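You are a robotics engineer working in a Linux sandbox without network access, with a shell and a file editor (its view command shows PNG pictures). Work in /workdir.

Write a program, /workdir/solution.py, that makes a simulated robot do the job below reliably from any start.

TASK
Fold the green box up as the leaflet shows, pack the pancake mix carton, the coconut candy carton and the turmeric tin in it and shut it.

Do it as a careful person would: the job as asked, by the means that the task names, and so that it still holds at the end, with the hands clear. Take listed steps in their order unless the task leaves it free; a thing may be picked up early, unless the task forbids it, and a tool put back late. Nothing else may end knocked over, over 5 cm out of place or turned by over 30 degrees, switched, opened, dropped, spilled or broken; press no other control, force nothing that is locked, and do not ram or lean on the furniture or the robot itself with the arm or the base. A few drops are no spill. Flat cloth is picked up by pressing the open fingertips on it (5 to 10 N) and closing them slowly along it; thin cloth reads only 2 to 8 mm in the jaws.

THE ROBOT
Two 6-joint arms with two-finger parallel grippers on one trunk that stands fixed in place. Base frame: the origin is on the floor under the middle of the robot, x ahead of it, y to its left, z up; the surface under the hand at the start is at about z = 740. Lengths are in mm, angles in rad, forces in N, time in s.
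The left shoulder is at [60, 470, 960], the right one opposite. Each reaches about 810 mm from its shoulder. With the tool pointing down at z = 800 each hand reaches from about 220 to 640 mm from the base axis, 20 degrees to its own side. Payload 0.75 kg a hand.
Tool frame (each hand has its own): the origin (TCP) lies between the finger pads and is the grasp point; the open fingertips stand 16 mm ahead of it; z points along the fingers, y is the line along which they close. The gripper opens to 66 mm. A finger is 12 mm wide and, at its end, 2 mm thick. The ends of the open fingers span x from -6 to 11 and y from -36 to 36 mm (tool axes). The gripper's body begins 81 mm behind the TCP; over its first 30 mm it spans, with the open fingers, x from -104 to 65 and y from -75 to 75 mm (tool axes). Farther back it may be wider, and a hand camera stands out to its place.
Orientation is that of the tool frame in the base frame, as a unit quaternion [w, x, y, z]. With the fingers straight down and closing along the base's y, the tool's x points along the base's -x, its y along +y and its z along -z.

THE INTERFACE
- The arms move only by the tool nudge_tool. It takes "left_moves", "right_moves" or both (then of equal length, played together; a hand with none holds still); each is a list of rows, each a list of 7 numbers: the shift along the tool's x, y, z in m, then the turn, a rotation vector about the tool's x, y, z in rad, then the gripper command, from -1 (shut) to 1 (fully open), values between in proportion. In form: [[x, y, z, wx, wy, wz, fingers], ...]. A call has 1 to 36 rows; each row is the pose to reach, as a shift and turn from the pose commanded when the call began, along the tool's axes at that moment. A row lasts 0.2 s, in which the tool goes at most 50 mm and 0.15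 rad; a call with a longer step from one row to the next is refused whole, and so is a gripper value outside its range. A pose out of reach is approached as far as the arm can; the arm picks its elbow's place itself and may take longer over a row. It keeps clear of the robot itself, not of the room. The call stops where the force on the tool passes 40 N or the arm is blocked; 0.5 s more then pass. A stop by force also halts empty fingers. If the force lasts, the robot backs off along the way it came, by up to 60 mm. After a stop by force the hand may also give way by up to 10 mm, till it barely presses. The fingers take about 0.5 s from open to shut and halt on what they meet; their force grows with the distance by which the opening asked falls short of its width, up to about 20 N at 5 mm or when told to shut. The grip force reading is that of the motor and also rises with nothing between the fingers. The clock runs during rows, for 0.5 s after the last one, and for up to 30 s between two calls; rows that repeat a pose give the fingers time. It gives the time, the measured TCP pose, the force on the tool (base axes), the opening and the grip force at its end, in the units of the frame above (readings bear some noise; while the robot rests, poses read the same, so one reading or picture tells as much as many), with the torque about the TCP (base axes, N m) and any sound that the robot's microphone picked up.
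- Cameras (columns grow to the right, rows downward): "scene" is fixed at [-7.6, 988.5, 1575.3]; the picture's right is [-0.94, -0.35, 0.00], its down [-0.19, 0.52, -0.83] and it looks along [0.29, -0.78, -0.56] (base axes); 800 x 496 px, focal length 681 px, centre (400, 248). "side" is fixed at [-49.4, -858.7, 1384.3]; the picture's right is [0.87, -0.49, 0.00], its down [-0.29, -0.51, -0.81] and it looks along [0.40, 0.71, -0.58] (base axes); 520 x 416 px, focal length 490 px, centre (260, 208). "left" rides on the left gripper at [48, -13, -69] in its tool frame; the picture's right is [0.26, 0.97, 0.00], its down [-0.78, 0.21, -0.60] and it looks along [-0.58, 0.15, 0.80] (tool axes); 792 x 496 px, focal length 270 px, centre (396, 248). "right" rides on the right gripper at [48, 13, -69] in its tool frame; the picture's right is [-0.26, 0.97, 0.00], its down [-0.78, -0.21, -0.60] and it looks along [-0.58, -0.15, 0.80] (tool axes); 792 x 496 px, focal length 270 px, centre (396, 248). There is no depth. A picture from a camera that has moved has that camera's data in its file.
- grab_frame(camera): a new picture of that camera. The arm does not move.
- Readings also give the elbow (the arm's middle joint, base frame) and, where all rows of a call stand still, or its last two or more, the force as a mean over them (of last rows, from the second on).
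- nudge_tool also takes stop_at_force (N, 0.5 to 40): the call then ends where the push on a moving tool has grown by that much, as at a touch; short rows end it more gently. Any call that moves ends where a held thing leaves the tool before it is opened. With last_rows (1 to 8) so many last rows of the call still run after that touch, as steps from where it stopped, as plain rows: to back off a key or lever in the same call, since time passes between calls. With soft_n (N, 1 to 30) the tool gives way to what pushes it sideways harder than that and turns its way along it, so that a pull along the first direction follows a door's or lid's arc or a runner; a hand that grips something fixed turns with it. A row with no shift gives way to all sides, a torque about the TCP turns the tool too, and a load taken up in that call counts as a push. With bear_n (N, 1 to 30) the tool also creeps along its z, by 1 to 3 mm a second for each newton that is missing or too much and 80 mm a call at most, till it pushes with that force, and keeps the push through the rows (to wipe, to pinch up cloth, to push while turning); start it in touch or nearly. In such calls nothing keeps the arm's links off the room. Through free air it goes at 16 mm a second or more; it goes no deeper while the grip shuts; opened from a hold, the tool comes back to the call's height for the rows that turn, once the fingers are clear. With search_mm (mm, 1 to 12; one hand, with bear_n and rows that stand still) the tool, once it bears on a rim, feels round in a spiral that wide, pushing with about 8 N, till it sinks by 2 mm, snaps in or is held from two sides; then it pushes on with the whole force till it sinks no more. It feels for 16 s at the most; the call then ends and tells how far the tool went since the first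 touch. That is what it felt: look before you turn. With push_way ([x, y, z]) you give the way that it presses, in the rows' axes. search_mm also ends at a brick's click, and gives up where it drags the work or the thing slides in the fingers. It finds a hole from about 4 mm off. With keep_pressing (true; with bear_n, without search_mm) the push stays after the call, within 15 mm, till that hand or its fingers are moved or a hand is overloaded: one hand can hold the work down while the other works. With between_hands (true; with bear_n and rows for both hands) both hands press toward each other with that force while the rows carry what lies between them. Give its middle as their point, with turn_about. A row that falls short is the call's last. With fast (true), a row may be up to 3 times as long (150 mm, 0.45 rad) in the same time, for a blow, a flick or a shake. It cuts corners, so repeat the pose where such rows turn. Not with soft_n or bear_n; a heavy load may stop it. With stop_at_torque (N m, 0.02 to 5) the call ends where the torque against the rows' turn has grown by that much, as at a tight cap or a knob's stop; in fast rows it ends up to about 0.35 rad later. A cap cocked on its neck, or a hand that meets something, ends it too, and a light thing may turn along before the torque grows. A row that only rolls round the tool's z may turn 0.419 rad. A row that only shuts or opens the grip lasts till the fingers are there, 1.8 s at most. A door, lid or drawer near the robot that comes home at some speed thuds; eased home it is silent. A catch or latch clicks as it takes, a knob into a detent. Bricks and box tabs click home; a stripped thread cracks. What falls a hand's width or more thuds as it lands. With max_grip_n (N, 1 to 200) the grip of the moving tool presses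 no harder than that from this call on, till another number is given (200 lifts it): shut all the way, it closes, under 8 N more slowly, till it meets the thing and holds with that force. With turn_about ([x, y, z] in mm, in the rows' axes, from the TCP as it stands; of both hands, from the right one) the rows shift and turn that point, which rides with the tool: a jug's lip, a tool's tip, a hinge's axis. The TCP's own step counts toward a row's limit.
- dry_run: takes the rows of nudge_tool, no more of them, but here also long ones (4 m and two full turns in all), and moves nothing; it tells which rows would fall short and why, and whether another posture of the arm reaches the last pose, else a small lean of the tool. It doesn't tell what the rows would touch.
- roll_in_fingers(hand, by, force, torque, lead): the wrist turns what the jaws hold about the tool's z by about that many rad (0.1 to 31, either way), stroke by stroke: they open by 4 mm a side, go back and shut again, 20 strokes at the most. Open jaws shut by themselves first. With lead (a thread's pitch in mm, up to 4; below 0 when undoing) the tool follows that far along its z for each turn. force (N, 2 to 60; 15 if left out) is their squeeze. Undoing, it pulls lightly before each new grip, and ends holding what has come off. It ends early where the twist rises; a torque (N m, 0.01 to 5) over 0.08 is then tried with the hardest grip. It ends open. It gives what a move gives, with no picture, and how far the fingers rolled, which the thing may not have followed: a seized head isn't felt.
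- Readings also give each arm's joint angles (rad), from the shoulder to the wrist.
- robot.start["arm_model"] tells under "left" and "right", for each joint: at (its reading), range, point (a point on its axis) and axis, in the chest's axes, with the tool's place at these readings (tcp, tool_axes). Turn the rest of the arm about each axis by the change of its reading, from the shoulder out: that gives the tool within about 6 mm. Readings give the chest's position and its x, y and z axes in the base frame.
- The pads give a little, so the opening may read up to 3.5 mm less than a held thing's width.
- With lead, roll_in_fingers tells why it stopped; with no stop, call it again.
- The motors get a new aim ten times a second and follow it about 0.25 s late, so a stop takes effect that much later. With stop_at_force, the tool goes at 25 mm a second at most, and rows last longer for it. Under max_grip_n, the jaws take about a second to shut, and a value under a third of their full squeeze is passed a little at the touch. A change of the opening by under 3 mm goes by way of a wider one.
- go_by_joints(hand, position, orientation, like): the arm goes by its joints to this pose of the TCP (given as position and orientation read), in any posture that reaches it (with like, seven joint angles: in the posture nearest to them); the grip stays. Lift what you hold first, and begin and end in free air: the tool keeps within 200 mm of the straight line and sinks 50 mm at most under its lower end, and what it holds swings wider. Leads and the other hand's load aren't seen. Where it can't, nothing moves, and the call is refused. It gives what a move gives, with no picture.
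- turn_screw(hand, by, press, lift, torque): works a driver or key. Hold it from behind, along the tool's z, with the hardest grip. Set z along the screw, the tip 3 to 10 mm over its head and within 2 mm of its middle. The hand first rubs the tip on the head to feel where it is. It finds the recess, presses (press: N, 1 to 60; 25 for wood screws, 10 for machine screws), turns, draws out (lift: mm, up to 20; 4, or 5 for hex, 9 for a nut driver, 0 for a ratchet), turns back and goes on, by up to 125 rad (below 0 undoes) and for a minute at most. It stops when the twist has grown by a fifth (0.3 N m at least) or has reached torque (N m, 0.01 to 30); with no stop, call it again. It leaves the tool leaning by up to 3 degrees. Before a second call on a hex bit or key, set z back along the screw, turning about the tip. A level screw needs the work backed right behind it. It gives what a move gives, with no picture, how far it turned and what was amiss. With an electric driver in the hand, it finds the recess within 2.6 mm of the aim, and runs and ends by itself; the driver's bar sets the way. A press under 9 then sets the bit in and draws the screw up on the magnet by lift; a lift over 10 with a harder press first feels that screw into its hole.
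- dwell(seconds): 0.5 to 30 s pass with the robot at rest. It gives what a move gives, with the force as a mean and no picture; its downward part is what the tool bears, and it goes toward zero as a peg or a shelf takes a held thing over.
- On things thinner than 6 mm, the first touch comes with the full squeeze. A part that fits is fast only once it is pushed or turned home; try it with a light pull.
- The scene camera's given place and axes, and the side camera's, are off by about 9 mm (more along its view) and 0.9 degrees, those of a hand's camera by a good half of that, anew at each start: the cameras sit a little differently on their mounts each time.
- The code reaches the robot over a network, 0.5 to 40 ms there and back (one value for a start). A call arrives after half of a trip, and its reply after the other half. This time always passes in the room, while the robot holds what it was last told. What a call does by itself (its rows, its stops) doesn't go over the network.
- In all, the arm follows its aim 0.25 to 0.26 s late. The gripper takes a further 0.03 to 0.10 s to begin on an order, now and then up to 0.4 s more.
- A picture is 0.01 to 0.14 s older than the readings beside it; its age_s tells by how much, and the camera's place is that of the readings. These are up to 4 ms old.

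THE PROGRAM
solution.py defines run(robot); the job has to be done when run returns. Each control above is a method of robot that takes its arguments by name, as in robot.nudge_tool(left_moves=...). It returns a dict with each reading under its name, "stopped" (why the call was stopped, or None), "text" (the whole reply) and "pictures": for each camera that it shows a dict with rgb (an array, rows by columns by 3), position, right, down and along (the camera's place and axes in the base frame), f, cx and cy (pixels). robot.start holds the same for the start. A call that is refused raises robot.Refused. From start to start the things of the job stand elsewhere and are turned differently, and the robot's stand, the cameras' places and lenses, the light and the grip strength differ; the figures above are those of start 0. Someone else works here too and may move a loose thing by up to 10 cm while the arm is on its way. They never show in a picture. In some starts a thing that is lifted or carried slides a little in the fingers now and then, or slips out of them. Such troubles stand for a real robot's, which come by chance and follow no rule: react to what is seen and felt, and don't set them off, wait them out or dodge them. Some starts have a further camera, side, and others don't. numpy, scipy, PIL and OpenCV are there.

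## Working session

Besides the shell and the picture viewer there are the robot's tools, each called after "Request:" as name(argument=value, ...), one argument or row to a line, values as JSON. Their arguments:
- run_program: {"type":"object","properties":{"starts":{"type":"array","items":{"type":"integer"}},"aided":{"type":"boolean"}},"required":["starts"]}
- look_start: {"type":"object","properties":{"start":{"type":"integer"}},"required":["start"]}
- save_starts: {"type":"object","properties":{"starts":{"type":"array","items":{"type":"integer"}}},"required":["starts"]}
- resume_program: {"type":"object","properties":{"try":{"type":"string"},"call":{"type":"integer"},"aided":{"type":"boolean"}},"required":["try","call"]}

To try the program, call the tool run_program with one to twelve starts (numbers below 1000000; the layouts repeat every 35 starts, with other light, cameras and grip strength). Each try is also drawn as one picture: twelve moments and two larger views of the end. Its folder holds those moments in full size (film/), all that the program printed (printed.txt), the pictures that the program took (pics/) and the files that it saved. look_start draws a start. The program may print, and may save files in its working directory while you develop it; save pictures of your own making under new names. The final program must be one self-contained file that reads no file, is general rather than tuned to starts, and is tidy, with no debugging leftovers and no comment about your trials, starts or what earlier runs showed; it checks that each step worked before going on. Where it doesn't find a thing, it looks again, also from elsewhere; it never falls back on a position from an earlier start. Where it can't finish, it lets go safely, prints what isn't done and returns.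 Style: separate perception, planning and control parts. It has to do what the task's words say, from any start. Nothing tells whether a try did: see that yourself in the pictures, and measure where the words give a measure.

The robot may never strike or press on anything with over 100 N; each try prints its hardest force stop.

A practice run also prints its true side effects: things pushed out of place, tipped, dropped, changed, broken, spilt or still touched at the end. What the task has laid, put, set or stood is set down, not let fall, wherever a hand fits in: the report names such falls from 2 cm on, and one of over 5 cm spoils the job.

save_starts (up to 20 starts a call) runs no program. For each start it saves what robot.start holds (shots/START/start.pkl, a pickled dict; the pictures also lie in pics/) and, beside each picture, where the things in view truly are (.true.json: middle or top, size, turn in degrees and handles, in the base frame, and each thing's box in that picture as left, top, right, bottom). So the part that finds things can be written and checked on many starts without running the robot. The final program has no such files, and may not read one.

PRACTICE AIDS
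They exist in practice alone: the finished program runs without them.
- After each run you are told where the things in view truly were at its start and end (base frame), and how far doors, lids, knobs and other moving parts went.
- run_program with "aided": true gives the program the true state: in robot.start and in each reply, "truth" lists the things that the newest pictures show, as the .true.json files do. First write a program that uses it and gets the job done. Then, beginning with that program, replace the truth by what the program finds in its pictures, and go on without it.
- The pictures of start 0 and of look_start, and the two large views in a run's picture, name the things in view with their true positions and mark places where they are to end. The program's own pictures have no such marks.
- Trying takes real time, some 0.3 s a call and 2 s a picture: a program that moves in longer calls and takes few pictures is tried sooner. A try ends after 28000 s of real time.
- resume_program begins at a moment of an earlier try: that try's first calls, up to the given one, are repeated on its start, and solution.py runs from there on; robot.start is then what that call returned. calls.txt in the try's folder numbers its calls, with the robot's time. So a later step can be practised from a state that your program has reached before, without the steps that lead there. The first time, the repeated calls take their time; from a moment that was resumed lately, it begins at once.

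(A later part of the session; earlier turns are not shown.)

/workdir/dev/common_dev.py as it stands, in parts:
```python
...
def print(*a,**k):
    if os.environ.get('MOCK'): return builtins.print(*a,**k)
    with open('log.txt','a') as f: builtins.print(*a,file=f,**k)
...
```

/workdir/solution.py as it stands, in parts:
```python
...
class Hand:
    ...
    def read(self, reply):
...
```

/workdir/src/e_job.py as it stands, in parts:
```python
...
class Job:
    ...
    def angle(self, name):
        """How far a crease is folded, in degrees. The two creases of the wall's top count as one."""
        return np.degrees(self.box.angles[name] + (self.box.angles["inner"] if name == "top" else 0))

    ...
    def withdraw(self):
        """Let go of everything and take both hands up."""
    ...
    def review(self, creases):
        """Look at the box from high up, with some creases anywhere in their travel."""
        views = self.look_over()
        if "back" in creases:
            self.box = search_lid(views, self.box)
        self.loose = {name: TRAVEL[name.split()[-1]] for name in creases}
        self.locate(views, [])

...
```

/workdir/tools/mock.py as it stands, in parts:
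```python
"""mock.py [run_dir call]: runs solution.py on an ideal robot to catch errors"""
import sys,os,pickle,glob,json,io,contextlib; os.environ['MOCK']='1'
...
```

```bash
cd /workdir; grep -v "# DEBUG" src/e_job.py | sed -n 470,920p
```

```text
        self.go("left", inner.way(inner.OUTER, inner.length + 8, inner.length + 10, SCOOP))
        inner = self.get_behind("left", inner)
        self.hands["left"].grip = self.hands["left"].width
        ways = [inner.way(inner.OUTER, out, 45, SCOOP, 40.0, (-4, 0)) for out in (16, 6, 35, 64)]
        self.hands.move({"left": ways[:2]}, step=6, free=False, max_grip_n=200)
        self.hands.move({"left": [way.shifted(0 * Z) for way in ways[2:]] + [ways[-1].shifted(25 * Z)]}, step=10, free=False)
        self.expect("inner", 6)
        self.expect("top", 17, 0, 60)
        self.expect("front", 20, 0, 45)
        self.inspect("left", stance)

    def fold_front(self):
        hands = self.hands
        stance, pin = plan_front(self.arms, self.box, self.obstacles())
        self.park("left")
        self.press({"right": pin}, 22)
        if self.angle("front") < 70:
            hands.heard = ""
        rolled = self.angle("front") > 35
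        if not rolled:
            self.curl_inner_wall(stance)
        stance = stance.on(self.box)
        ways = rolling_ways(stance, self.angle("front"), 100 if rolled else min(self.angle("top"), 75))
        self.go("left", ways[0].shifted(-25 * ways[0].T[:3, 2] + 20 * Z))
        hands.move({"left": ways[:1]}, step=10)
        for way in ways[1:]:
            hands.move({"left": [way]}, step=6, free=False)
        for name, degrees in (("front", 45), ("top", 55), ("inner", 45)):
            self.expect(name, degrees)
        self.fix_tabs(stance)
        self.expect("front", 90, 39, 93)
        self.expect("top", 90)
        self.expect("inner", 90)
        self.locate()
        self.let_up("right")

    def snap_tabs(self, stance):
        """Pinch the double wall low down, ease it upward till the tabs ride over the floor, and push them into their slots."""
        hands, hand = self.hands, self.hands["left"]

        def pinch(up, width, push=(0, 0)):
            return stance.way(stance.MIDDLE, -5 - width / 7, up, 0, width, push)

        for up in (13, 17, 21, 24, 27, 30) * 2:
            if up == 13:
                hands.move({"left": [pinch(25, 28), pinch(8, 28)] + [pinch(8, 0)] * 5}, step=3, free=False, max_grip_n=200)
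            hands.move({"left": [pinch(up, 0, (4 * (up > 17), 0))] * 4}, step=3, free=False)
            if hand.width < 12.5:
                break
        else:
            raise Failed("the inner wall is stuck on the floor")
        up = min(up - 2, stance.place(hand.pose, stance.MIDDLE)[1] + 4)
        for push in (14, 22, 29):
            if hand.force[2] < 25:
                hands.move({"left": [pinch(up, 0, (0, -push))] * 6}, free=False)
        hands.move({"left": [pinch(up, width) for width in (0, 14, 20, 30)]}, free=False)

    def fix_tabs(self, stance):
        """Work the inner wall's tabs into their slots, till both are heard to click home."""
        for _ in range(4):
            self.snap_tabs(stance)
            self.let_up("left", height=55)
            self.press({"left": wall_hold(self.box, 0, 0.0, True)}, 27)
            self.hands.dwell(2)
            self.let_up("left")
            if self.hands.heard.count("click") >= 2:
                return
            self.go("left", stance.way(stance.MIDDLE, -14, 75, 0, 44.0))
            self.hands.move({"left": [stance.way(stance.MIDDLE, -14, 35, 0, 44.0)]}, step=10, free=False)
        raise Failed("the tabs did not click home")

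    def spot_good(self, worker, name):
        """Measure a good's place with one hand's camera. Gives whether it plainly lies about where it was thought."""
        view, guess = self.hands.look(worker), self.places[name]
        place, sharpness = fit_good([view], name, guess, guess[2, 3] - TABLE_Z)
        if sharpness < GOODS[name].plain or apart(place, guess)[0] > 25:
            return False
        self.places[name] = pose(place[:3, 3], guess[:3, :3]) if GOODS[name].round else place
        return True

    def fetch(self, name):
        """Slide a good that lies too far off toward the robot."""
        obstacles = np.vstack([self.obstacles(name), card_balls(self.box, PANELS)])
        worker, way, shift = plan_fetch(self.arms, name, self.places[name], obstacles)
        self.park(other(worker))
        push = self.press({worker: way}, 9)[worker]
        self.hands.move({worker: [way.shifted(shift, -Z * push)]}, step=8, free=False)
        self.hands[worker].aim = self.hands[worker].q
        self.let_up(worker)
        self.look_for(name)

    def plan_pick(self, name, berth):
        """How to carry a good, which is first brought within reach if need be."""
        for tries_left in (2, 1, 0):
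            inside = np.vstack([standing_balls(self.box)] + [good_balls(n, self.places[n]) for n in self.riding])
            plan = plan_carry(self.arms, name, self.places[name], berth, self.obstacles(name), inside)
            if plan:
                return plan
            if tries_left:
                self.fetch(name)
        raise Failed(f"no arm posture was found for carrying the {name}")

    def pick_up(self, name, berth):
        """Take a good off what it lies on. Gives the hand, its hold on the good, and how the good is to lie."""
        hands = self.hands
        for tries_left in (2, 1, 0):
            worker, hold, end = self.plan_pick(name, berth)
            self.park(other(worker))
            self.go(worker, Way(pose(80 * Z) @ self.places[name] @ hold, OPEN))
            before = self.places[name]
            if self.spot_good(worker, name) or not tries_left:
                break
            self.look_for(name)
            if apart(before, self.places[name])[0] < 8:
                self.go(worker, Way(pose(80 * Z) @ before @ hold, OPEN))
                self.places[name] = before
                break
        place = self.places[name]
        hands.move({worker: [pose(up * Z) @ place @ hold for up in (55, 28)]})
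        hands.settle(worker)
        hands.move({worker: [place @ hold]}, step=8)
        hands.set_grip(worker, [0.0] * 4, 200)
        hands.move({worker: [pose(up * Z) @ place @ hold for up in (14, 14, 14)]}, step=4, free=False)
        return worker, hold, end

    def carry(self, name, berth):
        """Pick a good up and set it down on a berth. One that slips out is looked for and taken again."""
        hands, width = self.hands, GOODS[name].size[1]
        for _ in range(5):
            worker, hold, end = self.pick_up(name, berth)
            height = TABLE_Z + carrying_height(self.places[name], end, np.vstack([self.obstacles(name, False), standing_balls(self.box)]))
            ways = [pose((*T[:2, 3], height), T[:3, :3]) @ hold for T in (self.places[name], end)]
            for path, step in ((ways[:1], 15), (ways, 20), ([pose(12 * Z) @ end @ hold], 10)):
                if abs(hands[worker].width - width + 1) < 5:
                    hands.move({worker: path}, step=step, free=False)
                    hands.settle(worker)
            if abs(hands[worker].width - width + 1) < 5:
                hands.move({worker: [pose(-1 * Z) @ end @ hold]}, step=4, free=False)
                hands.set_grip(worker, [width + 7] * 3, 200)
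                self.let_up(worker, height=60)
                hands.move({worker: [Way(pose(80 * Z) @ end @ hold, OPEN)] * 3})
                self.places[name] = end
                self.spot_good(worker, name)
                return
            hands.set_grip(worker, [OPEN] * 2, 200)
            self.let_up(worker)
            self.look_for(name)
        raise Failed(f"the {name} could not be carried")

    def pack(self, name):
        self.carry(name, self.box.place @ GOODS[name].berth)
        self.locate()
        if in_the_box(name, self.places[name], self.box):
            self.riding[name] = inverse(self.box.place) @ self.places[name]

    def tow(self, place):
        """Pull the box to a place by its front wall."""
        hands = self.hands
        self.park("right")
        self.go("left", wall_hold(self.box, -45, OPEN))
        self.locate()
        self.go("left", wall_hold(self.box, -20, 34.0))
        hands.move({"left": [wall_hold(self.box, 20, 34.0)]}, step=12)
        hands.set_grip("left", [0.0] * 3, 200)
        there = Box(place, self.box.angles)
        hands.move({"left": [wall_hold(there, 19, 0.0)]}, step=12, free=False)
        hands.set_grip("left", [34.0] * 2, 200)
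        self.let_up("left", height=60)
        self.box = there
        self.locate()


    def lift_lid(self, stance):
        """Raise the back wall by the flap, till it stays well up."""
        hands, flap, first = self.hands, self.angle("flap"), max(self.lid_angle - 6, 0)
        start = lifting_ways(stance, flap, [first], 34.0)[0]
        self.go("right", start.shifted(-45 * start.T[:3, 2]))
        hands.move({"right": [start]}, step=12)
        hands.set_grip("right", [0.0] * 3, 200)
        if hands["right"].width < 0.6:
            raise Failed("the fingers missed the flap")
        hands.move({"right": lifting_ways(stance, flap, np.linspace(first, LID_LIFTED, 12))}, step=18, free=False)
        hands.dwell(3)
        back = lifting_ways(stance, flap, np.linspace(LID_LIFTED, 40, 5))
        free = Way(back[-1].T, 40.0)
        hands.move({"right": back + [free, free, free.shifted(-50 * free.T[:3, 2])]}, step=18, free=False)
        self.expect("flap", min(flap - 6, 55))
        self.expect("lid", 15)
        self.expect("back", 21, 0, 45)
        self.locate()

    def raise_lid(self, lifting, pushing, pin):
        """With the left hand holding the box down, stand the lid upright, so that it leans on the right hand."""
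        self.park("right")
        self.press({"left": pin}, 17)
        self.expect("lid", self.angle("lid"), max(self.angle("lid") - 10, 0), self.angle("lid") + 10)
        self.locate()
        if self.lid_angle < 26:
            self.lift_lid(lifting.on(self.box))
        if self.lid_angle < 24:
            raise Failed("the lid did not stay up")
        ways = pushing_ways(pushing.on(self.box), self.lid_angle - 10)
        self.go("right", ways[0].shifted(50 * self.box.place[:3, 1] + 10 * Z))
        self.hands.move({"right": ways}, step=15, free=False, max_grip_n=200)
        self.expect("back", 46)
        self.expect("lid", 44)
        self.let_up("left", height=60)

    def lower_lid(self, behind, before):
        """With the left hand backing the box, right the back wall and bring the lid well down. The right hand stays on it."""
        hands, hand, away = self.hands, self.hands["right"], -self.box.place[:3, 1]

        def push(ways, outward=0.0):
            for way in ways:
                hands.move({"right": [way.shifted(-outward * away, way.push)], "left": [backstop_way(before, way.push @ away)]},
                           step=8, free=False)

        self.go("left", backstop_way(before).shifted(30 * away + 10 * Z))
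        hands.move({"left": [backstop_way(before).shifted(6 * away)]}, step=8, max_grip_n=200)
        hands.settle("left")
        righting, lowering = righting_ways(behind), lowering_ways(behind)
        push(righting[:-1])
        for ease in (1, 5, 9):
            push(righting[-1:])
            wall = min(behind.place(hand.pose, behind.MIDDLE)[0] - 2, 10)
            if wall < -6 and hand.force @ away > -4.5:
                raise Failed("the back wall is not before the fingers")
            push(lowering[:2], wall + ease)
            push(lowering[2:4], wall)
            if hand.force @ away > -9.5:
                break
            push(lowering[2::-1], wall + ease)
        else:
            raise Failed("the box tips up instead of the lid coming down")
        push(lowering[4:], wall)
        hands.dwell(2)
        hands.move({"left": [backstop_way(before).shifted(out * away) for out in (6, 60)]}, step=8, free=False)
        self.expect("back", 88)

    def hold_lid(self, behind):
        """See that the right hand holds the lid as the flap needs it, and set it anew where it does not."""
        for outward in (0, 4, 8, None):
            self.expect("lid", LID_HELD - 88, 40, 88)
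            self.expect("flap", min(self.angle("flap"), 50), 0, 72)
            self.locate()
            stance = behind.on(self.box)
            slid = stance.place(self.hands["right"].pose, stance.OUTER, self.hands["right"].width)[0] > 3
            if not slid and self.lid_angle < LID_HELD + 9 or outward is None:
                break
            ways = [way.shifted(outward * self.box.place[:3, 1], way.push) for way in lowering_ways(stance)[-3:]]
            self.hands.move({"right": ways}, step=5, free=False)
        if abs(self.lid_angle - LID_HELD + 2) > 16:
            raise Failed("the lid does not stand as the flap needs it")

    def tuck_flap(self, behind, before):
        """Fold the flap in and lead it behind the front wall. A right hand that sinks meanwhile means that the box has slid."""
        for _ in range(3):
            self.hold_lid(behind)
            height = self.hands["right"].pose[2, 3]
            ways = tucking_ways(before.on(self.box), self.lid_angle, self.angle("flap"))
            self.go("left", ways[0].shifted(-25 * ways[0].T[:3, 2]))
            if self.hands["right"].pose[2, 3] > height - 2.5:
                break
        for way in ways:
            self.hands.move({"left": [way]}, step=5, free=False, max_grip_n=200)

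    def press_lid(self, stance):
        """Press the lid home, let go, and see whether it stays."""
        for way in pressing_ways(stance):
            self.hands.move({"left": [way]}, step=5, free=False)
        self.hands.dwell(3)
        self.let_up(*HANDS)
        self.expect("lid", 90)
        self.review(LID_CREASES)

    def shut(self):
        lifting, pushing, pin = plan_lid(self.arms, self.box, self.obstacles())
        if self.lid_angle < LID_LEANING:
            self.raise_lid(lifting, pushing, pin)
        else:
            self.go("right", righting_ways(pushing)[0].shifted(20 * Z))
        before = plan_tuck(self.arms, self.box, self.obstacles())
        self.lower_lid(pushing.on(self.box), before)
        self.tuck_flap(pushing, before)
        self.press_lid(before.on(self.box))

    def press_again(self):
        stance = plan_tuck(self.arms, self.box, self.obstacles())
        self.go("left", pressing_ways(stance)[0].shifted(40 * Z))
        self.press_lid(stance)

    def withdraw(self):
        """Let go of everything and take both hands up."""
        self.pins = {}
        for h in HANDS:
            hand = self.hands[h]
            hand.grip = min(hand.width + 10, OPEN)
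            for _ in range(2):
                try:
                    T = hand.pose
                    rise = max(TABLE_Z + 105 - T[2, 3], 0)
                    self.hands.move({h: [T, T] + [pose(share * (0.7 * rise * Z - 0.3 * rise * T[:3, 2])) @ T for share in (0.2, 1)]},
                                    step=12, free=False, max_grip_n=200)
                    break
                except Failed as trouble:
                    print(f"Withdrawing the {h} hand: {trouble}")

    def review(self, creases):
        """Look at the box from high up, with some creases anywhere in their travel."""
        views = self.look_over()
        if "back" in creases:
            self.box = search_lid(views, self.box)
        self.loose = {name: TRAVEL[name.split()[-1]] for name in creases}
        self.locate(views, [])

    def attempt(self, what, creases, step, *arguments):
        """Run a step that works on some creases. Where it goes wrong, let go and see how things stand."""
        try:
            step(*arguments)
        except (Failed, self.hands.robot.Refused) as trouble:
            print(f"Trouble with {what}: {trouble}")
            self.withdraw()
            self.review(creases)

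    def bring_to(self, move, x, y, yaw, margin):
        """Get the box to about a place."""
        target = self.workplace(x, y, yaw, margin)
        for near in ((13, rad(4.5)), (15, rad(6)), (22, rad(8))):
            if np.any(np.greater(apart(self.box.place, target), near)):
                self.attempt("placing the box", (), move, target)

    def achieve(self, what, least, place, step, *arguments):
        """With the box in a place, try a step till some creases are seen to be folded by their least degrees."""
        for tries_left in (3, 2, 1, 0):
            if all(self.angle(name) > degrees - 4 * (3 - tries_left) for name, degrees in least.items()):
                return
            if tries_left:
                self.bring_to(*place)
                self.attempt(what, dict.fromkeys(n for name in least for n in family(name)), step, *arguments)
        raise Failed(f"{what} did not work")

    def fold_tray(self):
        self.make_room(self.workplace(390, 15, 172, 12))
        for name, margin in (("far side", 14), ("near side", 8)):
            self.achieve("folding the " + name, {name: 90}, (self.drag, 390, 15, 172, margin), self.fold_over, name, 158, 5)
        place = (self.drag, 387, 8, 180, 8)
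        for end, final in (("front", 154), ("back", 160)):
            least = {f"{side} {end} ear": EAR_FOLDED for side in ("near", "far")}
            self.achieve(f"folding the {end} ears", least, place, self.fold_ears, end, final)
        self.achieve("folding the front wall", {"front": 84, "top": 170}, place, self.fold_front)

    def fold_lid(self):
        place = (self.tow, 385, 160, 180, 12)
        least = dict.fromkeys(("far wing", "near wing", "flap"), PRECREASED) | {"lid": -9}
        self.achieve("creasing the lid", least, place, self.crease_lid)
        for name in ("far wing", "near wing"):
            self.achieve("folding the " + name, {name: 90}, place, self.fold_over, name, 164, 5)

    def pack_goods(self):
        self.bring_to(self.tow, *PACKING_PLACE)
        for name in GOODS:
            for _ in range(3):
                if name not in self.riding:
                    self.attempt("packing the " + name, (), self.pack, name)
            if name not in self.riding:
                raise Failed(f"the {name} could not be packed")

    def shut_box(self):
        for _ in range(5):
            if self.lid_angle > LID_SHUT:
                return
            if self.lid_angle > 160:
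                self.attempt("pressing the lid home", LID_CREASES, self.press_again)
            else:
                if self.lid_angle < LID_LEANING:
                    self.bring_to(self.tow, *PACKING_PLACE)
                self.attempt("shutting the box", LID_CREASES, self.shut)
        if self.lid_angle <= LID_SHUT:
            raise Failed("the lid does not stay shut")


def run(robot):
    job = Job(robot)
    stages = {"finding the things": job.survey, "folding the tray": job.fold_tray, "creasing the lid": job.fold_lid,
              "packing the goods": job.pack_goods, "shutting the box": job.shut_box}
    try:
        for name in list(stages):
            stages[name]()
            del stages[name]
        print("The box is folded, packed and shut.")
    except Exception as trouble:
        print(f"Stopped, since {trouble}. Not done: {', '.join(stages)}.")
        job.withdraw()
```

```bash
cd /workdir; grep -n "fit_box(" src/*.py dev/*.py; grep -n "agreeing\|doubt\|information" src/*.py; sed -n '/^def fit_box/,/^def /p' src/b_perception.py | tail -40; sed -n 1,14p tmp/tidy.py
```

```text
src/b_perception.py:176:def fit_box(views, guess, creases=None, shift=5.0, reaches=(12, 8, 5, 3, 3), calibrations=(), ignored=()):
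src/b_perception.py:341:    box, _, _ = fit_box(views, guess, shift=shift, reaches=(3 * shift, 2 * shift, 9, 5, 3), ignored=loose)
src/b_perception.py:344:        box, _, _ = fit_box(views, box, dict.fromkeys(creases, rad(2)), shift=3, reaches=(8, 5, 3))
src/e_job.py:38:        box, _, _ = fit_box(high, Box(place), shift=25, reaches=(40, 30, 20, 12, 8, 5), calibrations=calibrations)
src/e_job.py:39:        self.box, agreeing, _ = fit_box(high + low, box, shift=25, reaches=(30, 20, 12, 8, 5, 3, 3), calibrations=calibrations)
src/e_job.py:40:        fit_box(fixed, self.box, shift=0.01, reaches=(20, 12, 8, 5, 3))
dev/common_dev.py:26:    box,n,doubt=fit_box(views,box,shift=10,reaches=(30,20,12,8,5,3,3),calibrations=[H[h].calibration for h in HANDS])
dev/e2.py:13:    box,n,d=fit_box([H.look('left')],box); print(box.place[:2,3],np.degrees(yaw_of(box.place)),n)
src/b_perception.py:214:            information = J.T @ (J * weight[:, None]) + np.diag(spread**-2.0)
src/b_perception.py:215:            step = np.linalg.solve(information, J.T @ (weight * offset) - x / spread**2)
src/b_perception.py:224:    doubt = np.sqrt(np.diag(np.linalg.inv(information)))
src/b_perception.py:225:    agreeing = int(np.sum(np.abs(offset - J @ step) < 1.0))
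src/b_perception.py:226:    return box, agreeing, dict(zip(["x", "y", "yaw", *creases], doubt))
src/e_job.py:39:        self.box, agreeing, _ = fit_box(high + low, box, shift=25, reaches=(30, 20, 12, 8, 5, 3, 3), calibrations=calibrations)
src/e_job.py:48:        print("survey", agreeing, np.round(self.box.place[:2, 3]), "edge", self.table_edge, "leaflet", np.round(self.leaflet[:2, 3]))  # DEBUG
        frames, rows, offsets = box.frames(), [], []
        own = [np.r_[0, 0, 0, X], np.r_[0, 0, 0, Y], np.r_[Z, np.cross(box.place[:3, 3], Z)]]
        for name in creases:
            axis = frames[name][:3, :3] @ PANELS[name].axis
            own.append(np.r_[axis, np.cross(apply(frames[name], PANELS[name].pivot), axis)])
        for i, view in enumerate(views):
            view.update()
            points, owner, across, offset = find_edges(view, box, max(reach // 3, 3) if view.mounted else reach, ignored)
            p = view.local(points)
            pull = (np.c_[across, -np.sum(across * p[:, :2], axis=1) / p[:, 2]] * view.f / p[:, 2:]) @ view.camera[:3, :3].T
            wrench = np.c_[np.cross(points, pull), pull]
            J = np.zeros((len(points), len(x)))
            J[:, :first_own] = wrench @ np.array(own).T
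            J[:, 3:first_own] *= moved[owner]
            if view.calibration in calibrations:
                k = first_own + 18 * calibrations.index(view.calibration)
                J[:, k:k + 18] = -wrench @ view.calibration_twists().T
            J[:, first_slack + 6 * i:first_slack + 6 * i + 6] = -wrench @ view.slack_twists().T
            rows.append(J)
            offsets.append(offset)
        J, offset = np.vstack(rows), np.concatenate(offsets)
        step = np.zeros(len(x))
        for scale in np.array([0.5, 0.3, 0.2, 0.15]) * reach:
            weight = 1 / (1 + ((offset - J @ step) / scale) ** 2) / max(1.5, scale) ** 2
            information = J.T @ (J * weight[:, None]) + np.diag(spread**-2.0)
            step = np.linalg.solve(information, J.T @ (weight * offset) - x / spread**2)
        x = x + step
        place = on_table(*(guess.place[:2, 3] + x[:2]), yaw_of(guess.place) + x[2])
        box = Box(place, guess.angles | {n: guess.angles[n] + x[3 + k] for k, n in enumerate(creases)})
        for k, calibration in enumerate(calibrations):
            calibration.values = x[first_own + 18 * k:first_own + 18 * k + 18]
        for i, view in enumerate(views):
            view.slack = x[first_slack + 6 * i:first_slack + 6 * i + 6]
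            view.update()
    doubt = np.sqrt(np.diag(np.linalg.inv(information)))
    agreeing = int(np.sum(np.abs(offset - J @ step) < 1.0))
    return box, agreeing, dict(zip(["x", "y", "yaw", *creases], doubt))


def crossings(view, points, frames):
"""Fold a mailer box with two arms, pack three goods in it and shut it."""
import re
from collections import Counter
from functools import cached_property
from itertools import product

import cv2
import numpy as np
from scipy.optimize import minimize
from scipy.spatial.distance import cdist
from scipy.spatial.transform import Rotation

# =====================================================================================
# MODELS: rigid motions, the arms and the card. Lengths in mm, angles in rad.
```

```bash
cd /workdir; python3 - <<'E'
import re
def sub(f,a,b):
    s=open(f).read(); assert a in s,(f,a); open(f,'w').write(s.replace(a,b))
sub('src/b_perception.py','''    doubt = np.sqrt(np.diag(np.linalg.inv(information)))
    agreeing = int(np.sum(np.abs(offset - J @ step) < 1.0))
    return box, agreeing, dict(zip(["x", "y", "yaw", *creases], doubt))
''','    return box\n')
sub('src/b_perception.py','box, _, _ = fit_box','box = fit_box')
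sub('src/e_job.py','box, _, _ = fit_box','box = fit_box')
sub('src/e_job.py','self.box, agreeing, _ = fit_box','self.box = fit_box')
sub('src/e_job.py','print("survey", agreeing, ','print("survey", ')
sub('src/e_job.py','''            self.withdraw()
            self.review(creases)
''','''            self.withdraw()
            self.review(creases)
        if creases:
            print(f"After {what}, in degrees:", ", ".join(f"{name} {self.angle(name):.0f}" for name in creases))
''')
E
sed -n '/^def fit_box/,/^    for reach/p' src/b_perception.py
cat > tools/tidy.py <<'E'
import glob,re
s=''.join(open(f).read() for f in sorted(glob.glob('/workdir/src/[a-z]_*.py')))
s=re.sub(r'(?m)^.*# DEBUG.*\n','',s)
s=re.sub(r'\n\n\n+(?=    )','\n\n',s)
s=re.sub(r'\n\n(?=        )','\n',s) if False else s
s=re.sub(r'\n\n\n\n+','\n\n\n',s)
open('/workdir/solution.py','w').write(s)
compile(s,'solution.py','exec')
E
python3 tools/tidy.py; python3 - <<'E'
import re
s=open('/workdir/solution.py').read()
for m in re.finditer(r'\n\n(        .*)',s): print('BLANK before:',m.group(1)[:90])
E
sed -i 's/^\(\s*\)\(.*\)$/\1\2/' solution.py; grep -c "" solution.py
cat solution.py dev/common_dev.py dev/e32.py > tmp/sol_mock.py; grep -n "solution" tools/mock.py
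```

```text
def fit_box(views, guess, creases=None, shift=5.0, reaches=(12, 8, 5, 3, 3), calibrations=(), ignored=()):
    """Fit the box's place, the given creases (name: spread) and calibrations to the pictures.

    Gives the box, the number of outline points that agree, and how uncertain each crease stays.
    """
    creases = creases or {}
    first_own = 3 + len(creases)
    first_slack = first_own + 18 * len(calibrations)
    spread = np.concatenate([[shift, shift, shift / 150], list(creases.values())]
                            + [c.SPREAD for c in calibrations] + [v.slack_spread() for v in views])
    x = np.concatenate([np.zeros(first_own)] + [c.values for c in calibrations] + [v.slack for v in views])
    moved = np.array([[Box.hangs_on(name, crease) for crease in creases] for name in PANELS], bool)
    box = guess
    for reach in reaches:
BLANK before:         ear = [(94.0, EAR_HINGE), (143, EAR_HINGE), (143, 133.3), (133.6, 152.4), (94.0, 1
BLANK before:         def around(image):
BLANK before:         table = [(around(image * plain) + 0.02 * value) / (around(plain) + 0.02) for image
BLANK before:         points, normals = CUT_EDGES[name]
BLANK before:             if max(map(np.linalg.norm, short.values())) < 3:
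BLANK before:             if unmoved and hand.force[2] > free + 7 - eased:
BLANK before:         def tip():
BLANK before:         ways = over_ways(stance, np.linspace(88, 132, 6))
BLANK before:         def pinch(up, width, push=(0, 0)):
BLANK before:         for up in (13, 17, 21, 24, 27, 30) * 2:
BLANK before:         def push(ways, outward=0.0):
BLANK before:         self.go("left", backstop_way(before).shifted(30 * away + 10 * Z))
2488
1:"""mock.py [run_dir call]: runs solution.py on an ideal robot to catch errors"""
4:import numpy as np, solution as S, common
```

```bash
cd /workdir; python3 - <<'E'
def sub(f,a,b):
    s=open(f).read(); assert a in s,(f,a); open(f,'w').write(s.replace(a,b))
sub('src/b_perception.py','''to the pictures.

    Gives the box, the number of outline points that agree, and how uncertain each crease stays.
    """''','''to the pictures."""''')
import re
s=open('src/e_job.py').read()
s=re.sub(r'(# DEBUG\n)\n(            if (max\(map|unmoved and))',r'\1\2',s)
s=re.sub(r'\n\n(            if (max\(map|unmoved and))',r'\n\1',s)
open('src/e_job.py','w').write(s)
E
python3 tools/tidy.py; grep -n -B2 -A1 "if max(map(np.linalg\|if unmoved and" solution.py; grep -n "fit_box(" solution.py; cp solution.py tmp/tidy_075.py; cat tmp/tidy_075.py dev/common_dev.py dev/e32.py > solution.py; (cd tmp; LAYOUT=3 START=3 N=1200 python3 ../tools/mock.py 2>&1 | grep -E "Trouble|Stopped|Error|END|Traceback|After"); cp tmp/tidy_075.py solution.py; cp -r src tmp/src_075; python3 -c "
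used={0,37,39,41,43,44,46,49,52,56,57,62,65,67,69,71,72,76,79,80,85,90,95}
print(sorted({u%35 for u in used}))"
```

```text
1790-        for _ in range(3):
1791-            short = {h: (shifts[h][-1] - hands[h].pose[:3, 3] + first[h]) * (1, 1, 0) for h in HANDS}
1792:            if max(map(np.linalg.norm, short.values())) < 3:
1793-                break
--
1810-            lowest = hand.pose[2, 3]
1811-            eased = 1.5 * unmoved * (lowest < way.T[2, 3] + 2.5)
1812:            if unmoved and hand.force[2] > free + 7 - eased:
1813-                break
496:def fit_box(views, guess, creases=None, shift=5.0, reaches=(12, 8, 5, 3, 3), calibrations=(), ignored=()):
656:    box = fit_box(views, guess, shift=shift, reaches=(3 * shift, 2 * shift, 9, 5, 3), ignored=loose)
659:        box = fit_box(views, box, dict.fromkeys(creases, rad(2)), shift=3, reaches=(8, 5, 3))
1661:        box = fit_box(high, Box(place), shift=25, reaches=(40, 30, 20, 12, 8, 5), calibrations=calibrations)
1662:        self.box = fit_box(high + low, box, shift=25, reaches=(30, 20, 12, 8, 5, 3, 3), calibrations=calibrations)
1663:        fit_box(fixed, self.box, shift=0.01, reaches=(20, 12, 8, 5, 3))
After folding the far side, in degrees: far side 92, far front ear -24, far back ear -24
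After folding the near side, in degrees: near side 92, near front ear -24, near back ear -24
After folding the front ears, in degrees: near front ear 88, far front ear 88
After folding the back ears, in degrees: near back ear 88, far back ear 88
After folding the front wall, in degrees: front 90, top 180, inner 90
After creasing the lid, in degrees: far wing 47, near wing 47, flap 59, lid 12
After folding the far wing, in degrees: far wing 93
After folding the near wing, in degrees: near wing 93
After shutting the box, in degrees: back 88, lid 90
END t0 178 ['pancake mix carton', 'coconut candy carton', 'turmeric tin']
[0, 1, 2, 4, 6, 8, 9, 10, 11, 14, 15, 17, 20, 21, 22, 25, 27, 30, 32, 34]
```

Request:
run_program(
  starts=[101,103,108,110,112,117,118,121,123,124,128,131],
  aided=false,
)

```text
start 101: the program ran to its end; ended at 1152 s after 786 calls; force stops 0; side effects: none; picture: runs/075_start101/film.png
truly, at the start (base frame, mm): green box middle [492.0, 33.0, 741.0], turned 166.0 degrees; pancake mix carton middle [462.0, -478.0, 752.0], turned -28.0 degrees; green box inside top [491.0, 32.0, 743.0], turned 166.0 degrees; coconut candy carton middle [346.0, 261.0, 750.0], turned 18.0 degrees; turmeric tin middle [594.0, 356.0, 751.0], turned 180.0 degrees; green box right back ear middle [347.0, -57.0, 741.0], turned to 0.0 degrees (shut 90.0, open 0.0); green box right lid wing middle [327.0, -178.0, 741.0], turned to 0.0 degrees (shut 90.0, open 0.0); green box back wall middle [461.0, -86.0, 741.0], turned to -0.0 degrees (shut 90.0, open 0.0); green box right side middle [377.0, 62.0, 741.0], turned to 0.0 degrees (shut 90.0, open 0.0); green box lid middle [433.0, -201.0, 741.0], turned to 0.0 degrees (shut 90.0,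 open 0.0); green box right front ear middle [407.0, 181.0, 741.0], turned to -0.0 degrees (shut 90.0, open 0.0); green box wall top middle [529.0, 182.0, 741.0], turned to -0.0 degrees (shut 90.0, open 0.0); green box front wall middle [522.0, 153.0, 741.0], turned to -0.0 degrees (shut 90.0, open 0.0); green box left back ear middle [576.0, -114.0, 741.0], turned to 0.0 degrees (shut 90.0, open 0.0); green box inner wall middle [536.0, 210.0, 741.0], turned to -0.0 degrees (shut 90.0, open 0.0); green box lid flap middle [405.0, -311.0, 741.0], turned to 0.0 degrees (shut 90.0, open 0.0)
truly, at the end (base frame, mm): green box middle [389.0, 49.0, 741.0], turned 178.0 degrees; green box inside top [389.0, 47.0, 743.0], turned 178.0 degrees; green box wall top middle [391.0, 143.0, 795.0], turned to 88.2 degrees (shut 90.0, open 0.0); green box front wall middle [392.0, 146.0, 768.0], turned to 89.5 degrees (shut 90.0, open 0.0); green box inner wall middle [391.0, 139.0, 769.0], turned to 91.1 degrees (shut 90.0, open 0.0); green box right side middle [297.0, 52.0, 768.0], turned to 89.8 degrees (shut 90.0, open 0.0); green box lid middle [389.0, 43.0, 791.0], turned to 93.7 degrees (shut 90.0, open 0.0); green box back wall middle [386.0, -48.0, 768.0], turned to 88.4 degrees (shut 90.0, open 0.0); green box left lid wing middle [471.0, 43.0, 771.0], turned to 101.7 degrees (shut 90.0, open 0.0); green box left side middle [480.0, 47.0, 768.0], turned to 89.6 degrees (shut 90.0, open 0.0)
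truly, parts that move: green box right back ear turns from 90 (shut) to 0 (open) degrees: 0 at the start, -62.7 to 154.3 on the way, 89.4 at the end; green box right lid wing turns from 90 (shut) to 0 (open) degrees: 0 at the start, -0.1 to 167.7 on the way, 98.9 at the end; green box back wall turns from 90 (shut) to 0 (open) degrees: -0 at the start, -2 to 90.5 on the way, 88.4 at the end; green box right side turns from 90 (shut) to 0 (open) degrees: 0 at the start, 0 to 156 on the way, 89.8 at the end; green box lid turns from 90 (shut) to 0 (open) degrees: 0 at the start, -0.3 to 93.7 on the way, 93.7 at the end; green box right front ear turns from 90 (shut) to 0 (open) degrees: -0 at the start, -54 to 152.3 on the way, 89.6 at the end; green box wall top turns from 90 (shut) to 0 (open) degrees: -0 at the start, -0 to 97.7 on the way, 88.2 at the end; green box front wall turns from 90 (shut) to 0 (open) degrees: -0 at the start, -0.1 to 90.5 on the way, 89.5 at the end
After folding the far side, in degrees: far side 91, far front ear -22, far back ear -22
After folding the near side, in degrees: near side 91, near front ear -23, near back ear -23
After folding the front ears, in degrees: near front ear 88, far front ear 88
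After folding the back ears, in degrees: near back ear 88, far back ear 88
After folding the front wall, in degrees: front 89, top 180, inner 90
After creasing the lid, in degrees: far wing 47, near wing 47, flap 60, lid 7
After folding the far wing, in degrees: far wing 105
After folding the near wing, in degrees: near wing 108
After shutting the box, in degrees: back 89, lid 87
The box is folded, packed and shut.

start 103: the program ran to its end; ended at 1126 s after 734 calls; force stops 0; side effects: none; picture: runs/075_start103/film.png
truly, at the start (base frame, mm): green box middle [412.0, 45.0, 741.0], turned 172.0 degrees; pancake mix carton middle [337.0, -418.0, 752.0], turned -168.0 degrees; green box inside top [412.0, 44.0, 743.0], turned 172.0 degrees; coconut candy carton middle [492.0, 310.0, 750.0], turned -24.0 degrees; turmeric tin middle [305.0, 353.0, 751.0], turned 101.0 degrees; green box inner wall middle [436.0, 226.0, 741.0], turned to -0.0 degrees (shut 90.0, open 0.0); green box wall top middle [432.0, 197.0, 741.0], turned to -0.0 degrees (shut 90.0, open 0.0); green box front wall middle [428.0, 168.0, 741.0], turned to -0.0 degrees (shut 90.0, open 0.0); green box right front ear middle [311.0, 182.0, 741.0], turned to -0.0 degrees (shut 90.0, open 0.0); green box left front ear middle [545.0, 151.0, 741.0], turned to -0.0 degrees (shut 90.0, open 0.0); green box right back ear middle [279.0, -61.0, 741.0], turned to 0.0 degrees (shut 90.0, open 0.0); green box right lid wing middle [273.0, -183.0, 741.0], turned to 0.0 degrees (shut 90.0, open 0.0); green box back wall middle [396.0, -77.0, 741.0], turned to -0.0 degrees (shut 90.0, open 0.0); green box right side middle [295.0, 61.0, 741.0], turned to 0.0 degrees (shut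 90.0, open 0.0); green box lid middle [380.0, -194.0, 741.0], turned to 0.0 degrees (shut 90.0, open 0.0); green box left side middle [529.0, 30.0, 741.0], turned to 0.0 degrees (shut 90.0, open 0.0)
truly, at the end (base frame, mm): green box inside top [397.0, 30.0, 743.0], turned 178.0 degrees; green box wall top middle [400.0, 125.0, 795.0], turned to 88.6 degrees (shut 90.0, open 0.0); green box front wall middle [400.0, 129.0, 768.0], turned to 89.5 degrees (shut 90.0, open 0.0); green box inner wall middle [400.0, 122.0, 769.0], turned to 90.7 degrees (shut 90.0, open 0.0); green box back wall middle [394.0, -66.0, 768.0], turned to 87.8 degrees (shut 90.0, open 0.0); green box right side middle [306.0, 35.0, 768.0], turned to 89.8 degrees (shut 90.0, open 0.0); green box lid middle [397.0, 25.0, 791.0], turned to 94.3 degrees (shut 90.0, open 0.0); green box left side middle [489.0, 29.0, 768.0], turned to 89.6 degrees (shut 90.0, open 0.0)
truly, parts that move: green box inner wall turns from 90 (shut) to 0 (open) degrees: -0 at the start, -0 to 110.1 on the way, 90.7 at the end; green box wall top turns from 90 (shut) to 0 (open) degrees: -0 at the start, -0 to 97.1 on the way, 88.6 at the end; green box front wall turns from 90 (shut) to 0 (open) degrees: -0 at the start, -0.1 to 90.7 on the way, 89.5 at the end; green box right front ear turns from 90 (shut) to 0 (open) degrees: -0 at the start, -48.5 to 153.4 on the way, 89.6 at the end; green box left front ear turns from 90 (shut) to 0 (open) degrees: -0 at the start, -57.3 to 152.8 on the way, 89.6 at the end; green box right back ear turns from 90 (shut) to 0 (open) degrees: 0 at the start, -53 to 158.3 on the way, 89.5 at the end; green box right lid wing turns from 90 (shut) to 0 (open) degrees: 0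 at the start, -0.1 to 166.3 on the way, 97.8 at the end; green box back wall turns from 90 (shut) to 0 (open) degrees: -0 at the start, -1.9 to 90.6 on the way, 87.8 at the end
After folding the far side, in degrees: far side 92, far front ear -24, far back ear -24
After folding the near side, in degrees: near side 92, near front ear -24, near back ear -24
After folding the front ears, in degrees: near front ear 88, far front ear 88
After folding the back ears, in degrees: near back ear 88, far back ear 88
After folding the front wall, in degrees: front 89, top 180, inner 90
After creasing the lid, in degrees: far wing 47, near wing 48, flap 79, lid 5
After folding the far wing, in degrees: far wing 105
After folding the near wing, in degrees: near wing 101
After shutting the box, in degrees: back 94, lid 84
The box is folded, packed and shut.

start 108: the program ran to its end; ended at 1115 s after 736 calls; force stops 0; side effects: none; picture: runs/075_start108/film.png
truly, at the start (base frame, mm): green box middle [420.0, 112.0, 741.0], turned -168.0 degrees; pancake mix carton middle [468.0, -513.0, 752.0], turned 20.0 degrees; green box inside top [420.0, 110.0, 743.0], turned -168.0 degrees; coconut candy carton middle [435.0, 426.0, 750.0], turned 11.0 degrees; turmeric tin middle [325.0, 366.0, 751.0], turned 13.0 degrees; green box right back ear middle [331.0, -33.0, 741.0], turned to 0.0 degrees (shut 90.0, open 0.0); green box front wall middle [393.0, 232.0, 741.0], turned to -0.0 degrees (shut 90.0, open 0.0); green box wall top middle [387.0, 261.0, 741.0], turned to -0.0 degrees (shut 90.0, open 0.0); green box back wall middle [446.0, -9.0, 741.0], turned to -0.0 degrees (shut 90.0, open 0.0); green box inner wall middle [381.0, 290.0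, 741.0], turned to -0.0 degrees (shut 90.0, open 0.0); green box right front ear middle [278.0, 206.0, 741.0], turned to -0.0 degrees (shut 90.0, open 0.0); green box right side middle [304.0, 86.0, 741.0], turned to 0.0 degrees (shut 90.0, open 0.0); green box right lid wing middle [367.0, -151.0, 741.0], turned to 0.0 degrees (shut 90.0, open 0.0); green box lid middle [472.0, -124.0, 741.0], turned to 0.0 degrees (shut 90.0, open 0.0); green box left front ear middle [509.0, 257.0, 741.0], turned to -0.0 degrees (shut 90.0, open 0.0); green box left side middle [535.0, 137.0, 741.0], turned to 0.0 degrees (shut 90.0, open 0.0)
truly, at the end (base frame, mm): green box inside top [392.0, 29.0, 743.0], turned 177.0 degrees; green box wall top middle [397.0, 124.0, 795.0], turned to 90.3 degrees (shut 90.0, open 0.0); green box front wall middle [397.0, 127.0, 768.0], turned to 89.5 degrees (shut 90.0, open 0.0); green box inner wall middle [396.0, 121.0, 768.0], turned to 89.6 degrees (shut 90.0, open 0.0); green box back wall middle [387.0, -66.0, 768.0], turned to 88.5 degrees (shut 90.0, open 0.0); green box lid middle [392.0, 24.0, 791.0], turned to 93.6 degrees (shut 90.0, open 0.0); green box right side middle [300.0, 35.0, 768.0], turned to 89.9 degrees (shut 90.0, open 0.0); green box right lid wing middle [306.0, 31.0, 770.0], turned to 94.1 degrees (shut 90.0, open 0.0); green box left lid wing middle [474.0, 23.0, 771.0], turned to 101.5 degrees (shut 90.0, open 0.0); green box left side middle [483.0, 26.0, 768.0], turned to 89.6 degrees (shut 90.0, open 0.0)
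truly, parts that move: green box right back ear turns from 90 (shut) to 0 (open) degrees: 0 at the start, -56 to 156.9 on the way, 89.5 at the end; green box front wall turns from 90 (shut) to 0 (open) degrees: -0 at the start, -0.1 to 90.6 on the way, 89.5 at the end; green box wall top turns from 90 (shut) to 0 (open) degrees: -0 at the start, -0 to 97.8 on the way, 90.3 at the end; green box back wall turns from 90 (shut) to 0 (open) degrees: -0 at the start, -2.2 to 90.5 on the way, 88.5 at the end; green box inner wall turns from 90 (shut) to 0 (open) degrees: -0 at the start, -0 to 107.4 on the way, 89.6 at the end; green box right front ear turns from 90 (shut) to 0 (open) degrees: -0 at the start, -49.5 to 153.6 on the way, 89.6 at the end; green box right side turns from 90 (shut) to 0 (open) degrees: 0 at the start, 0 to 154 on the way, 89.9 at the end; green box right lid wing turns from 90 (shut) to 0 (open) degrees: 0 at the start, -0.5 to 160.6 on the way, 94.1 at the end
After folding the far side, in degrees: far side 89, far front ear -19, far back ear -19
After folding the near side, in degrees: near side 92, near front ear -24, near back ear -24
After folding the front ears, in degrees: near front ear 88, far front ear 88
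After folding the back ears, in degrees: near back ear 88, far back ear 88
After folding the front wall, in degrees: front 89, top 180, inner 90
After creasing the lid, in degrees: far wing 46, near wing 48, flap 60, lid 7
After folding the far wing, in degrees: far wing 106
After folding the near wing, in degrees: near wing 92
After shutting the box, in degrees: back 88, lid 88
The box is folded, packed and shut.

start 110: the program ran to its end; ended at 1192 s after 769 calls; force stops 0; side effects: none; picture: runs/075_start110/film.png
truly, at the start (base frame, mm): green box middle [364.0, 50.0, 741.0], turned 176.0 degrees; pancake mix carton middle [433.0, -427.0, 752.0], turned -94.0 degrees; green box inside top [364.0, 48.0, 743.0], turned 176.0 degrees; coconut candy carton middle [317.0, 367.0, 750.0], turned 100.0 degrees; turmeric tin middle [559.0, 310.0, 751.0], turned 131.0 degrees; green box back wall middle [356.0, -73.0, 741.0], turned to -0.0 degrees (shut 90.0, open 0.0); green box right back ear middle [238.0, -65.0, 741.0], turned to 0.0 degrees (shut 90.0, open 0.0); green box left back ear middle [474.0, -80.0, 741.0], turned to 0.0 degrees (shut 90.0, open 0.0); green box lid middle [349.0, -191.0, 741.0], turned to 0.0 degrees (shut 90.0, open 0.0); green box right side middle [246.0, 57.0, 741.0], turned to 0.0 degrees (shut 90.0, open 0.0); green box left side middle [482.0, 42.0, 741.0], turned to 0.0 degrees (shut 90.0, open 0.0); green box right lid wing middle [241.0, -188.0, 741.0], turned to 0.0 degrees (shut 90.0, open 0.0); green box left lid wing middle [456.0, -201.0, 741.0], turned to 0.0 degrees (shut 90.0, open 0.0); green box front wall middle [371.0, 173.0, 741.0], turned to -0.0 degrees (shut 90.0, open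 0.0); green box right front ear middle [253.0, 179.0, 741.0], turned to -0.0 degrees (shut 90.0, open 0.0); green box wall top middle [373.0, 203.0, 741.0], turned to -0.0 degrees (shut 90.0, open 0.0)
truly, at the end (base frame, mm): green box middle [412.0, 41.0, 741.0], turned 178.0 degrees; green box inside top [412.0, 39.0, 743.0], turned 178.0 degrees; green box wall top middle [416.0, 135.0, 795.0], turned to 88.8 degrees (shut 90.0, open 0.0); green box front wall middle [416.0, 138.0, 768.0], turned to 89.5 degrees (shut 90.0, open 0.0); green box right side middle [320.0, 45.0, 768.0], turned to 89.7 degrees (shut 90.0, open 0.0); green box back wall middle [408.0, -56.0, 768.0], turned to 89.7 degrees (shut 90.0, open 0.0); green box lid middle [411.0, 36.0, 791.0], turned to 92.3 degrees (shut 90.0, open 0.0); green box left side middle [503.0, 37.0, 768.0], turned to 89.5 degrees (shut 90.0, open 0.0)
truly, parts that move: green box back wall turns from 90 (shut) to 0 (open) degrees: -0 at the start, -2.1 to 90.5 on the way, 89.7 at the end; green box right back ear turns from 90 (shut) to 0 (open) degrees: 0 at the start, -54.6 to 159.6 on the way, 90.2 at the end; green box left back ear turns from 90 (shut) to 0 (open) degrees: 0 at the start, -49.6 to 155.9 on the way, 90 at the end; green box lid turns from 90 (shut) to 0 (open) degrees: 0 at the start, -0.3 to 92.3 on the way, 92.3 at the end; green box right side turns from 90 (shut) to 0 (open) degrees: 0 at the start, 0 to 153.6 on the way, 89.7 at the end; green box left side turns from 90 (shut) to 0 (open) degrees: 0 at the start, 0 to 154.6 on the way, 89.5 at the end; green box right lid wing turns from 90 (shut) to 0 (open) degrees: 0 at the start, 0 to 161.8 on the way, 95.3 at the end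; green box left lid wing turns from 90 (shut) to 0 (open) degrees: 0 at the start, 0 to 172 on the way, 101.7 at the end
After folding the far side, in degrees: far side 92, far front ear -24, far back ear -24
After folding the near side, in degrees: near side 92, near front ear -24, near back ear -24
Trouble with placing the box: the left hand has no free way to [426. 147. 795.]
After folding the front ears, in degrees: near front ear 88, far front ear 88
After folding the back ears, in degrees: near back ear 88, far back ear 88
After folding the front wall, in degrees: front 89, top 180, inner 90
After creasing the lid, in degrees: far wing 41, near wing 47, flap 58, lid 7
After folding the far wing, in degrees: far wing 105
After folding the near wing, in degrees: near wing 98
After shutting the box, in degrees: back 89, lid 90
The box is folded, packed and shut.

start 112: the program ran to its end; ended at 1167 s after 794 calls; force stops 0; side effects: none; picture: runs/075_start112/film.png
truly, at the start (base frame, mm): green box middle [452.0, 101.0, 741.0], turned -176.0 degrees; pancake mix carton middle [520.0, -404.0, 752.0], turned -113.0 degrees; green box inside top [453.0, 99.0, 743.0], turned -176.0 degrees; coconut candy carton middle [541.0, 428.0, 750.0], turned -63.0 degrees; turmeric tin middle [312.0, 407.0, 751.0], turned 28.0 degrees; green box right back ear middle [343.0, -29.0, 741.0], turned to 0.0 degrees (shut 90.0, open 0.0); green box back wall middle [461.0, -22.0, 741.0], turned to -0.0 degrees (shut 90.0, open 0.0); green box right lid wing middle [361.0, -151.0, 741.0], turned to 0.0 degrees (shut 90.0, open 0.0); green box right side middle [335.0, 93.0, 741.0], turned to 0.0 degrees (shut 90.0, open 0.0); green box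 lid middle [469.0, -140.0, 741.0], turned to 0.0 degrees (shut 90.0, open 0.0); green box right front ear middle [326.0, 215.0, 741.0], turned to -0.0 degrees (shut 90.0, open 0.0); green box inner wall middle [440.0, 283.0, 741.0], turned to -0.0 degrees (shut 90.0, open 0.0); green box wall top middle [442.0, 254.0, 741.0], turned to -0.0 degrees (shut 90.0, open 0.0); green box left back ear middle [579.0, -13.0, 741.0], turned to 0.0 degrees (shut 90.0, open 0.0); green box front wall middle [444.0, 224.0, 741.0], turned to -0.0 degrees (shut 90.0, open 0.0); green box left lid wing middle [577.0, -136.0, 741.0], turned to 0.0 degrees (shut 90.0, open 0.0)
truly, at the end (base frame, mm): green box middle [387.0, 30.0, 741.0], turned 177.0 degrees; green box wall top middle [392.0, 123.0, 795.0], turned to 88.1 degrees (shut 90.0, open 0.0); green box lid flap middle [392.0, 115.0, 786.0], turned to 90.2 degrees (shut 90.0, open 0.0); green box front wall middle [392.0, 127.0, 768.0], turned to 89.5 degrees (shut 90.0, open 0.0); green box back wall middle [382.0, -68.0, 768.0], turned to 87.4 degrees (shut 90.0, open 0.0); green box right lid wing middle [303.0, 32.0, 781.0], turned to 98.6 degrees (shut 90.0, open 0.0); green box lid middle [387.0, 22.0, 801.0], turned to 88.4 degrees (shut 90.0, open 0.0); green box right side middle [296.0, 34.0, 768.0], turned to 89.1 degrees (shut 90.0, open 0.0); green box left lid wing middle [470.0, 23.0, 781.0], turned to 101.1 degrees (shut 90.0, open 0.0); green box left side middle [479.0, 25.0, 768.0], turned to 89.1 degrees (shut 90.0, open 0.0)
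truly, parts that move: green box right back ear turns from 90 (shut) to 0 (open) degrees: 0 at the start, -56.6 to 156.9 on the way, 89.4 at the end; green box back wall turns from 90 (shut) to 0 (open) degrees: -0 at the start, -2.4 to 90.5 on the way, 87.4 at the end; green box right lid wing turns from 90 (shut) to 0 (open) degrees: 0 at the start, -0.4 to 167.7 on the way, 98.6 at the end; green box right side turns from 90 (shut) to 0 (open) degrees: 0 at the start, 0 to 154.2 on the way, 89.1 at the end; green box lid turns from 90 (shut) to 0 (open) degrees: 0 at the start, -0.2 to 88.7 on the way, 88.4 at the end; green box right front ear turns from 90 (shut) to 0 (open) degrees: -0 at the start, -50.4 to 153.8 on the way, 89.6 at the end; green box inner wall turns from 90 (shut) to 0 (open) degrees: -0 at the start, -0 to 108.2 on the way, 91.1 at the end; green box wall top turns from 90 (shut) to 0 (open) degrees: -0 at the start, -0 to 97.2 on the way, 88.1 at the end
After folding the far side, in degrees: far side 88, far front ear -18, far back ear -18
After folding the near side, in degrees: near side 92, near front ear -24, near back ear -24
After folding the front ears, in degrees: near front ear 88, far front ear 88
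After folding the back ears, in degrees: near back ear 88, far back ear 88
After folding the front wall, in degrees: front 89, top 180, inner 90
After creasing the lid, in degrees: far wing 46, near wing 48, flap 60, lid 7
After folding the far wing, in degrees: far wing 105
After folding the near wing, in degrees: near wing 101
After shutting the box, in degrees: back 87, lid 89
The box is folded, packed and shut.

start 117: the program ran to its end; ended at 1238 s after 798 calls; force stops 0; side effects: none; picture: runs/075_start117/film.png
truly, at the start (base frame, mm): green box middle [459.0, 78.0, 741.0], turned -175.0 degrees; pancake mix carton middle [408.0, -432.0, 752.0], turned -172.0 degrees; green box inside top [459.0, 76.0, 743.0], turned -175.0 degrees; coconut candy carton middle [631.0, 349.0, 750.0], turned -27.0 degrees; turmeric tin middle [300.0, 374.0, 751.0], turned -114.0 degrees; green box right front ear middle [330.0, 189.0, 741.0], turned to -0.0 degrees (shut 90.0, open 0.0); green box wall top middle [444.0, 230.0, 741.0], turned to -0.0 degrees (shut 90.0, open 0.0); green box inner wall middle [441.0, 260.0, 741.0], turned to -0.0 degrees (shut 90.0, open 0.0); green box front wall middle [447.0, 201.0, 741.0], turned to -0.0 degrees (shut 90.0, open 0.0); green box right side middle [341.0, 67.0, 741.0], turned to 0.0 degrees (shut 90.0, open 0.0); green box right back ear middle [353.0, -55.0, 741.0], turned to 0.0 degrees (shut 90.0, open 0.0); green box left front ear middle [565.0, 211.0, 741.0], turned to -0.0 degrees (shut 90.0, open 0.0); green box right lid wing middle [374.0, -176.0, 741.0], turned to 0.0 degrees (shut 90.0, open 0.0); green box back wall middle [470.0, -45.0, 741.0], turned to -0.0 degrees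 (shut 90.0, open 0.0); green box left side middle [576.0, 89.0, 741.0], turned to 0.0 degrees (shut 90.0, open 0.0); green box lid middle [481.0, -162.0, 741.0], turned to 0.0 degrees (shut 90.0, open 0.0)
truly, at the end (base frame, mm): green box wall top middle [381.0, 126.0, 795.0], turned to 90.1 degrees (shut 90.0, open 0.0); green box lid flap middle [380.0, 117.0, 786.0], turned to 90.2 degrees (shut 90.0, open 0.0); green box front wall middle [381.0, 129.0, 768.0], turned to 89.5 degrees (shut 90.0, open 0.0); green box back wall middle [374.0, -65.0, 768.0], turned to 87.4 degrees (shut 90.0, open 0.0); green box lid middle [377.0, 25.0, 801.0], turned to 88.4 degrees (shut 90.0, open 0.0); green box right side middle [286.0, 36.0, 768.0], turned to 89.8 degrees (shut 90.0, open 0.0); green box left side middle [469.0, 29.0, 768.0], turned to 89.3 degrees (shut 90.0, open 0.0)
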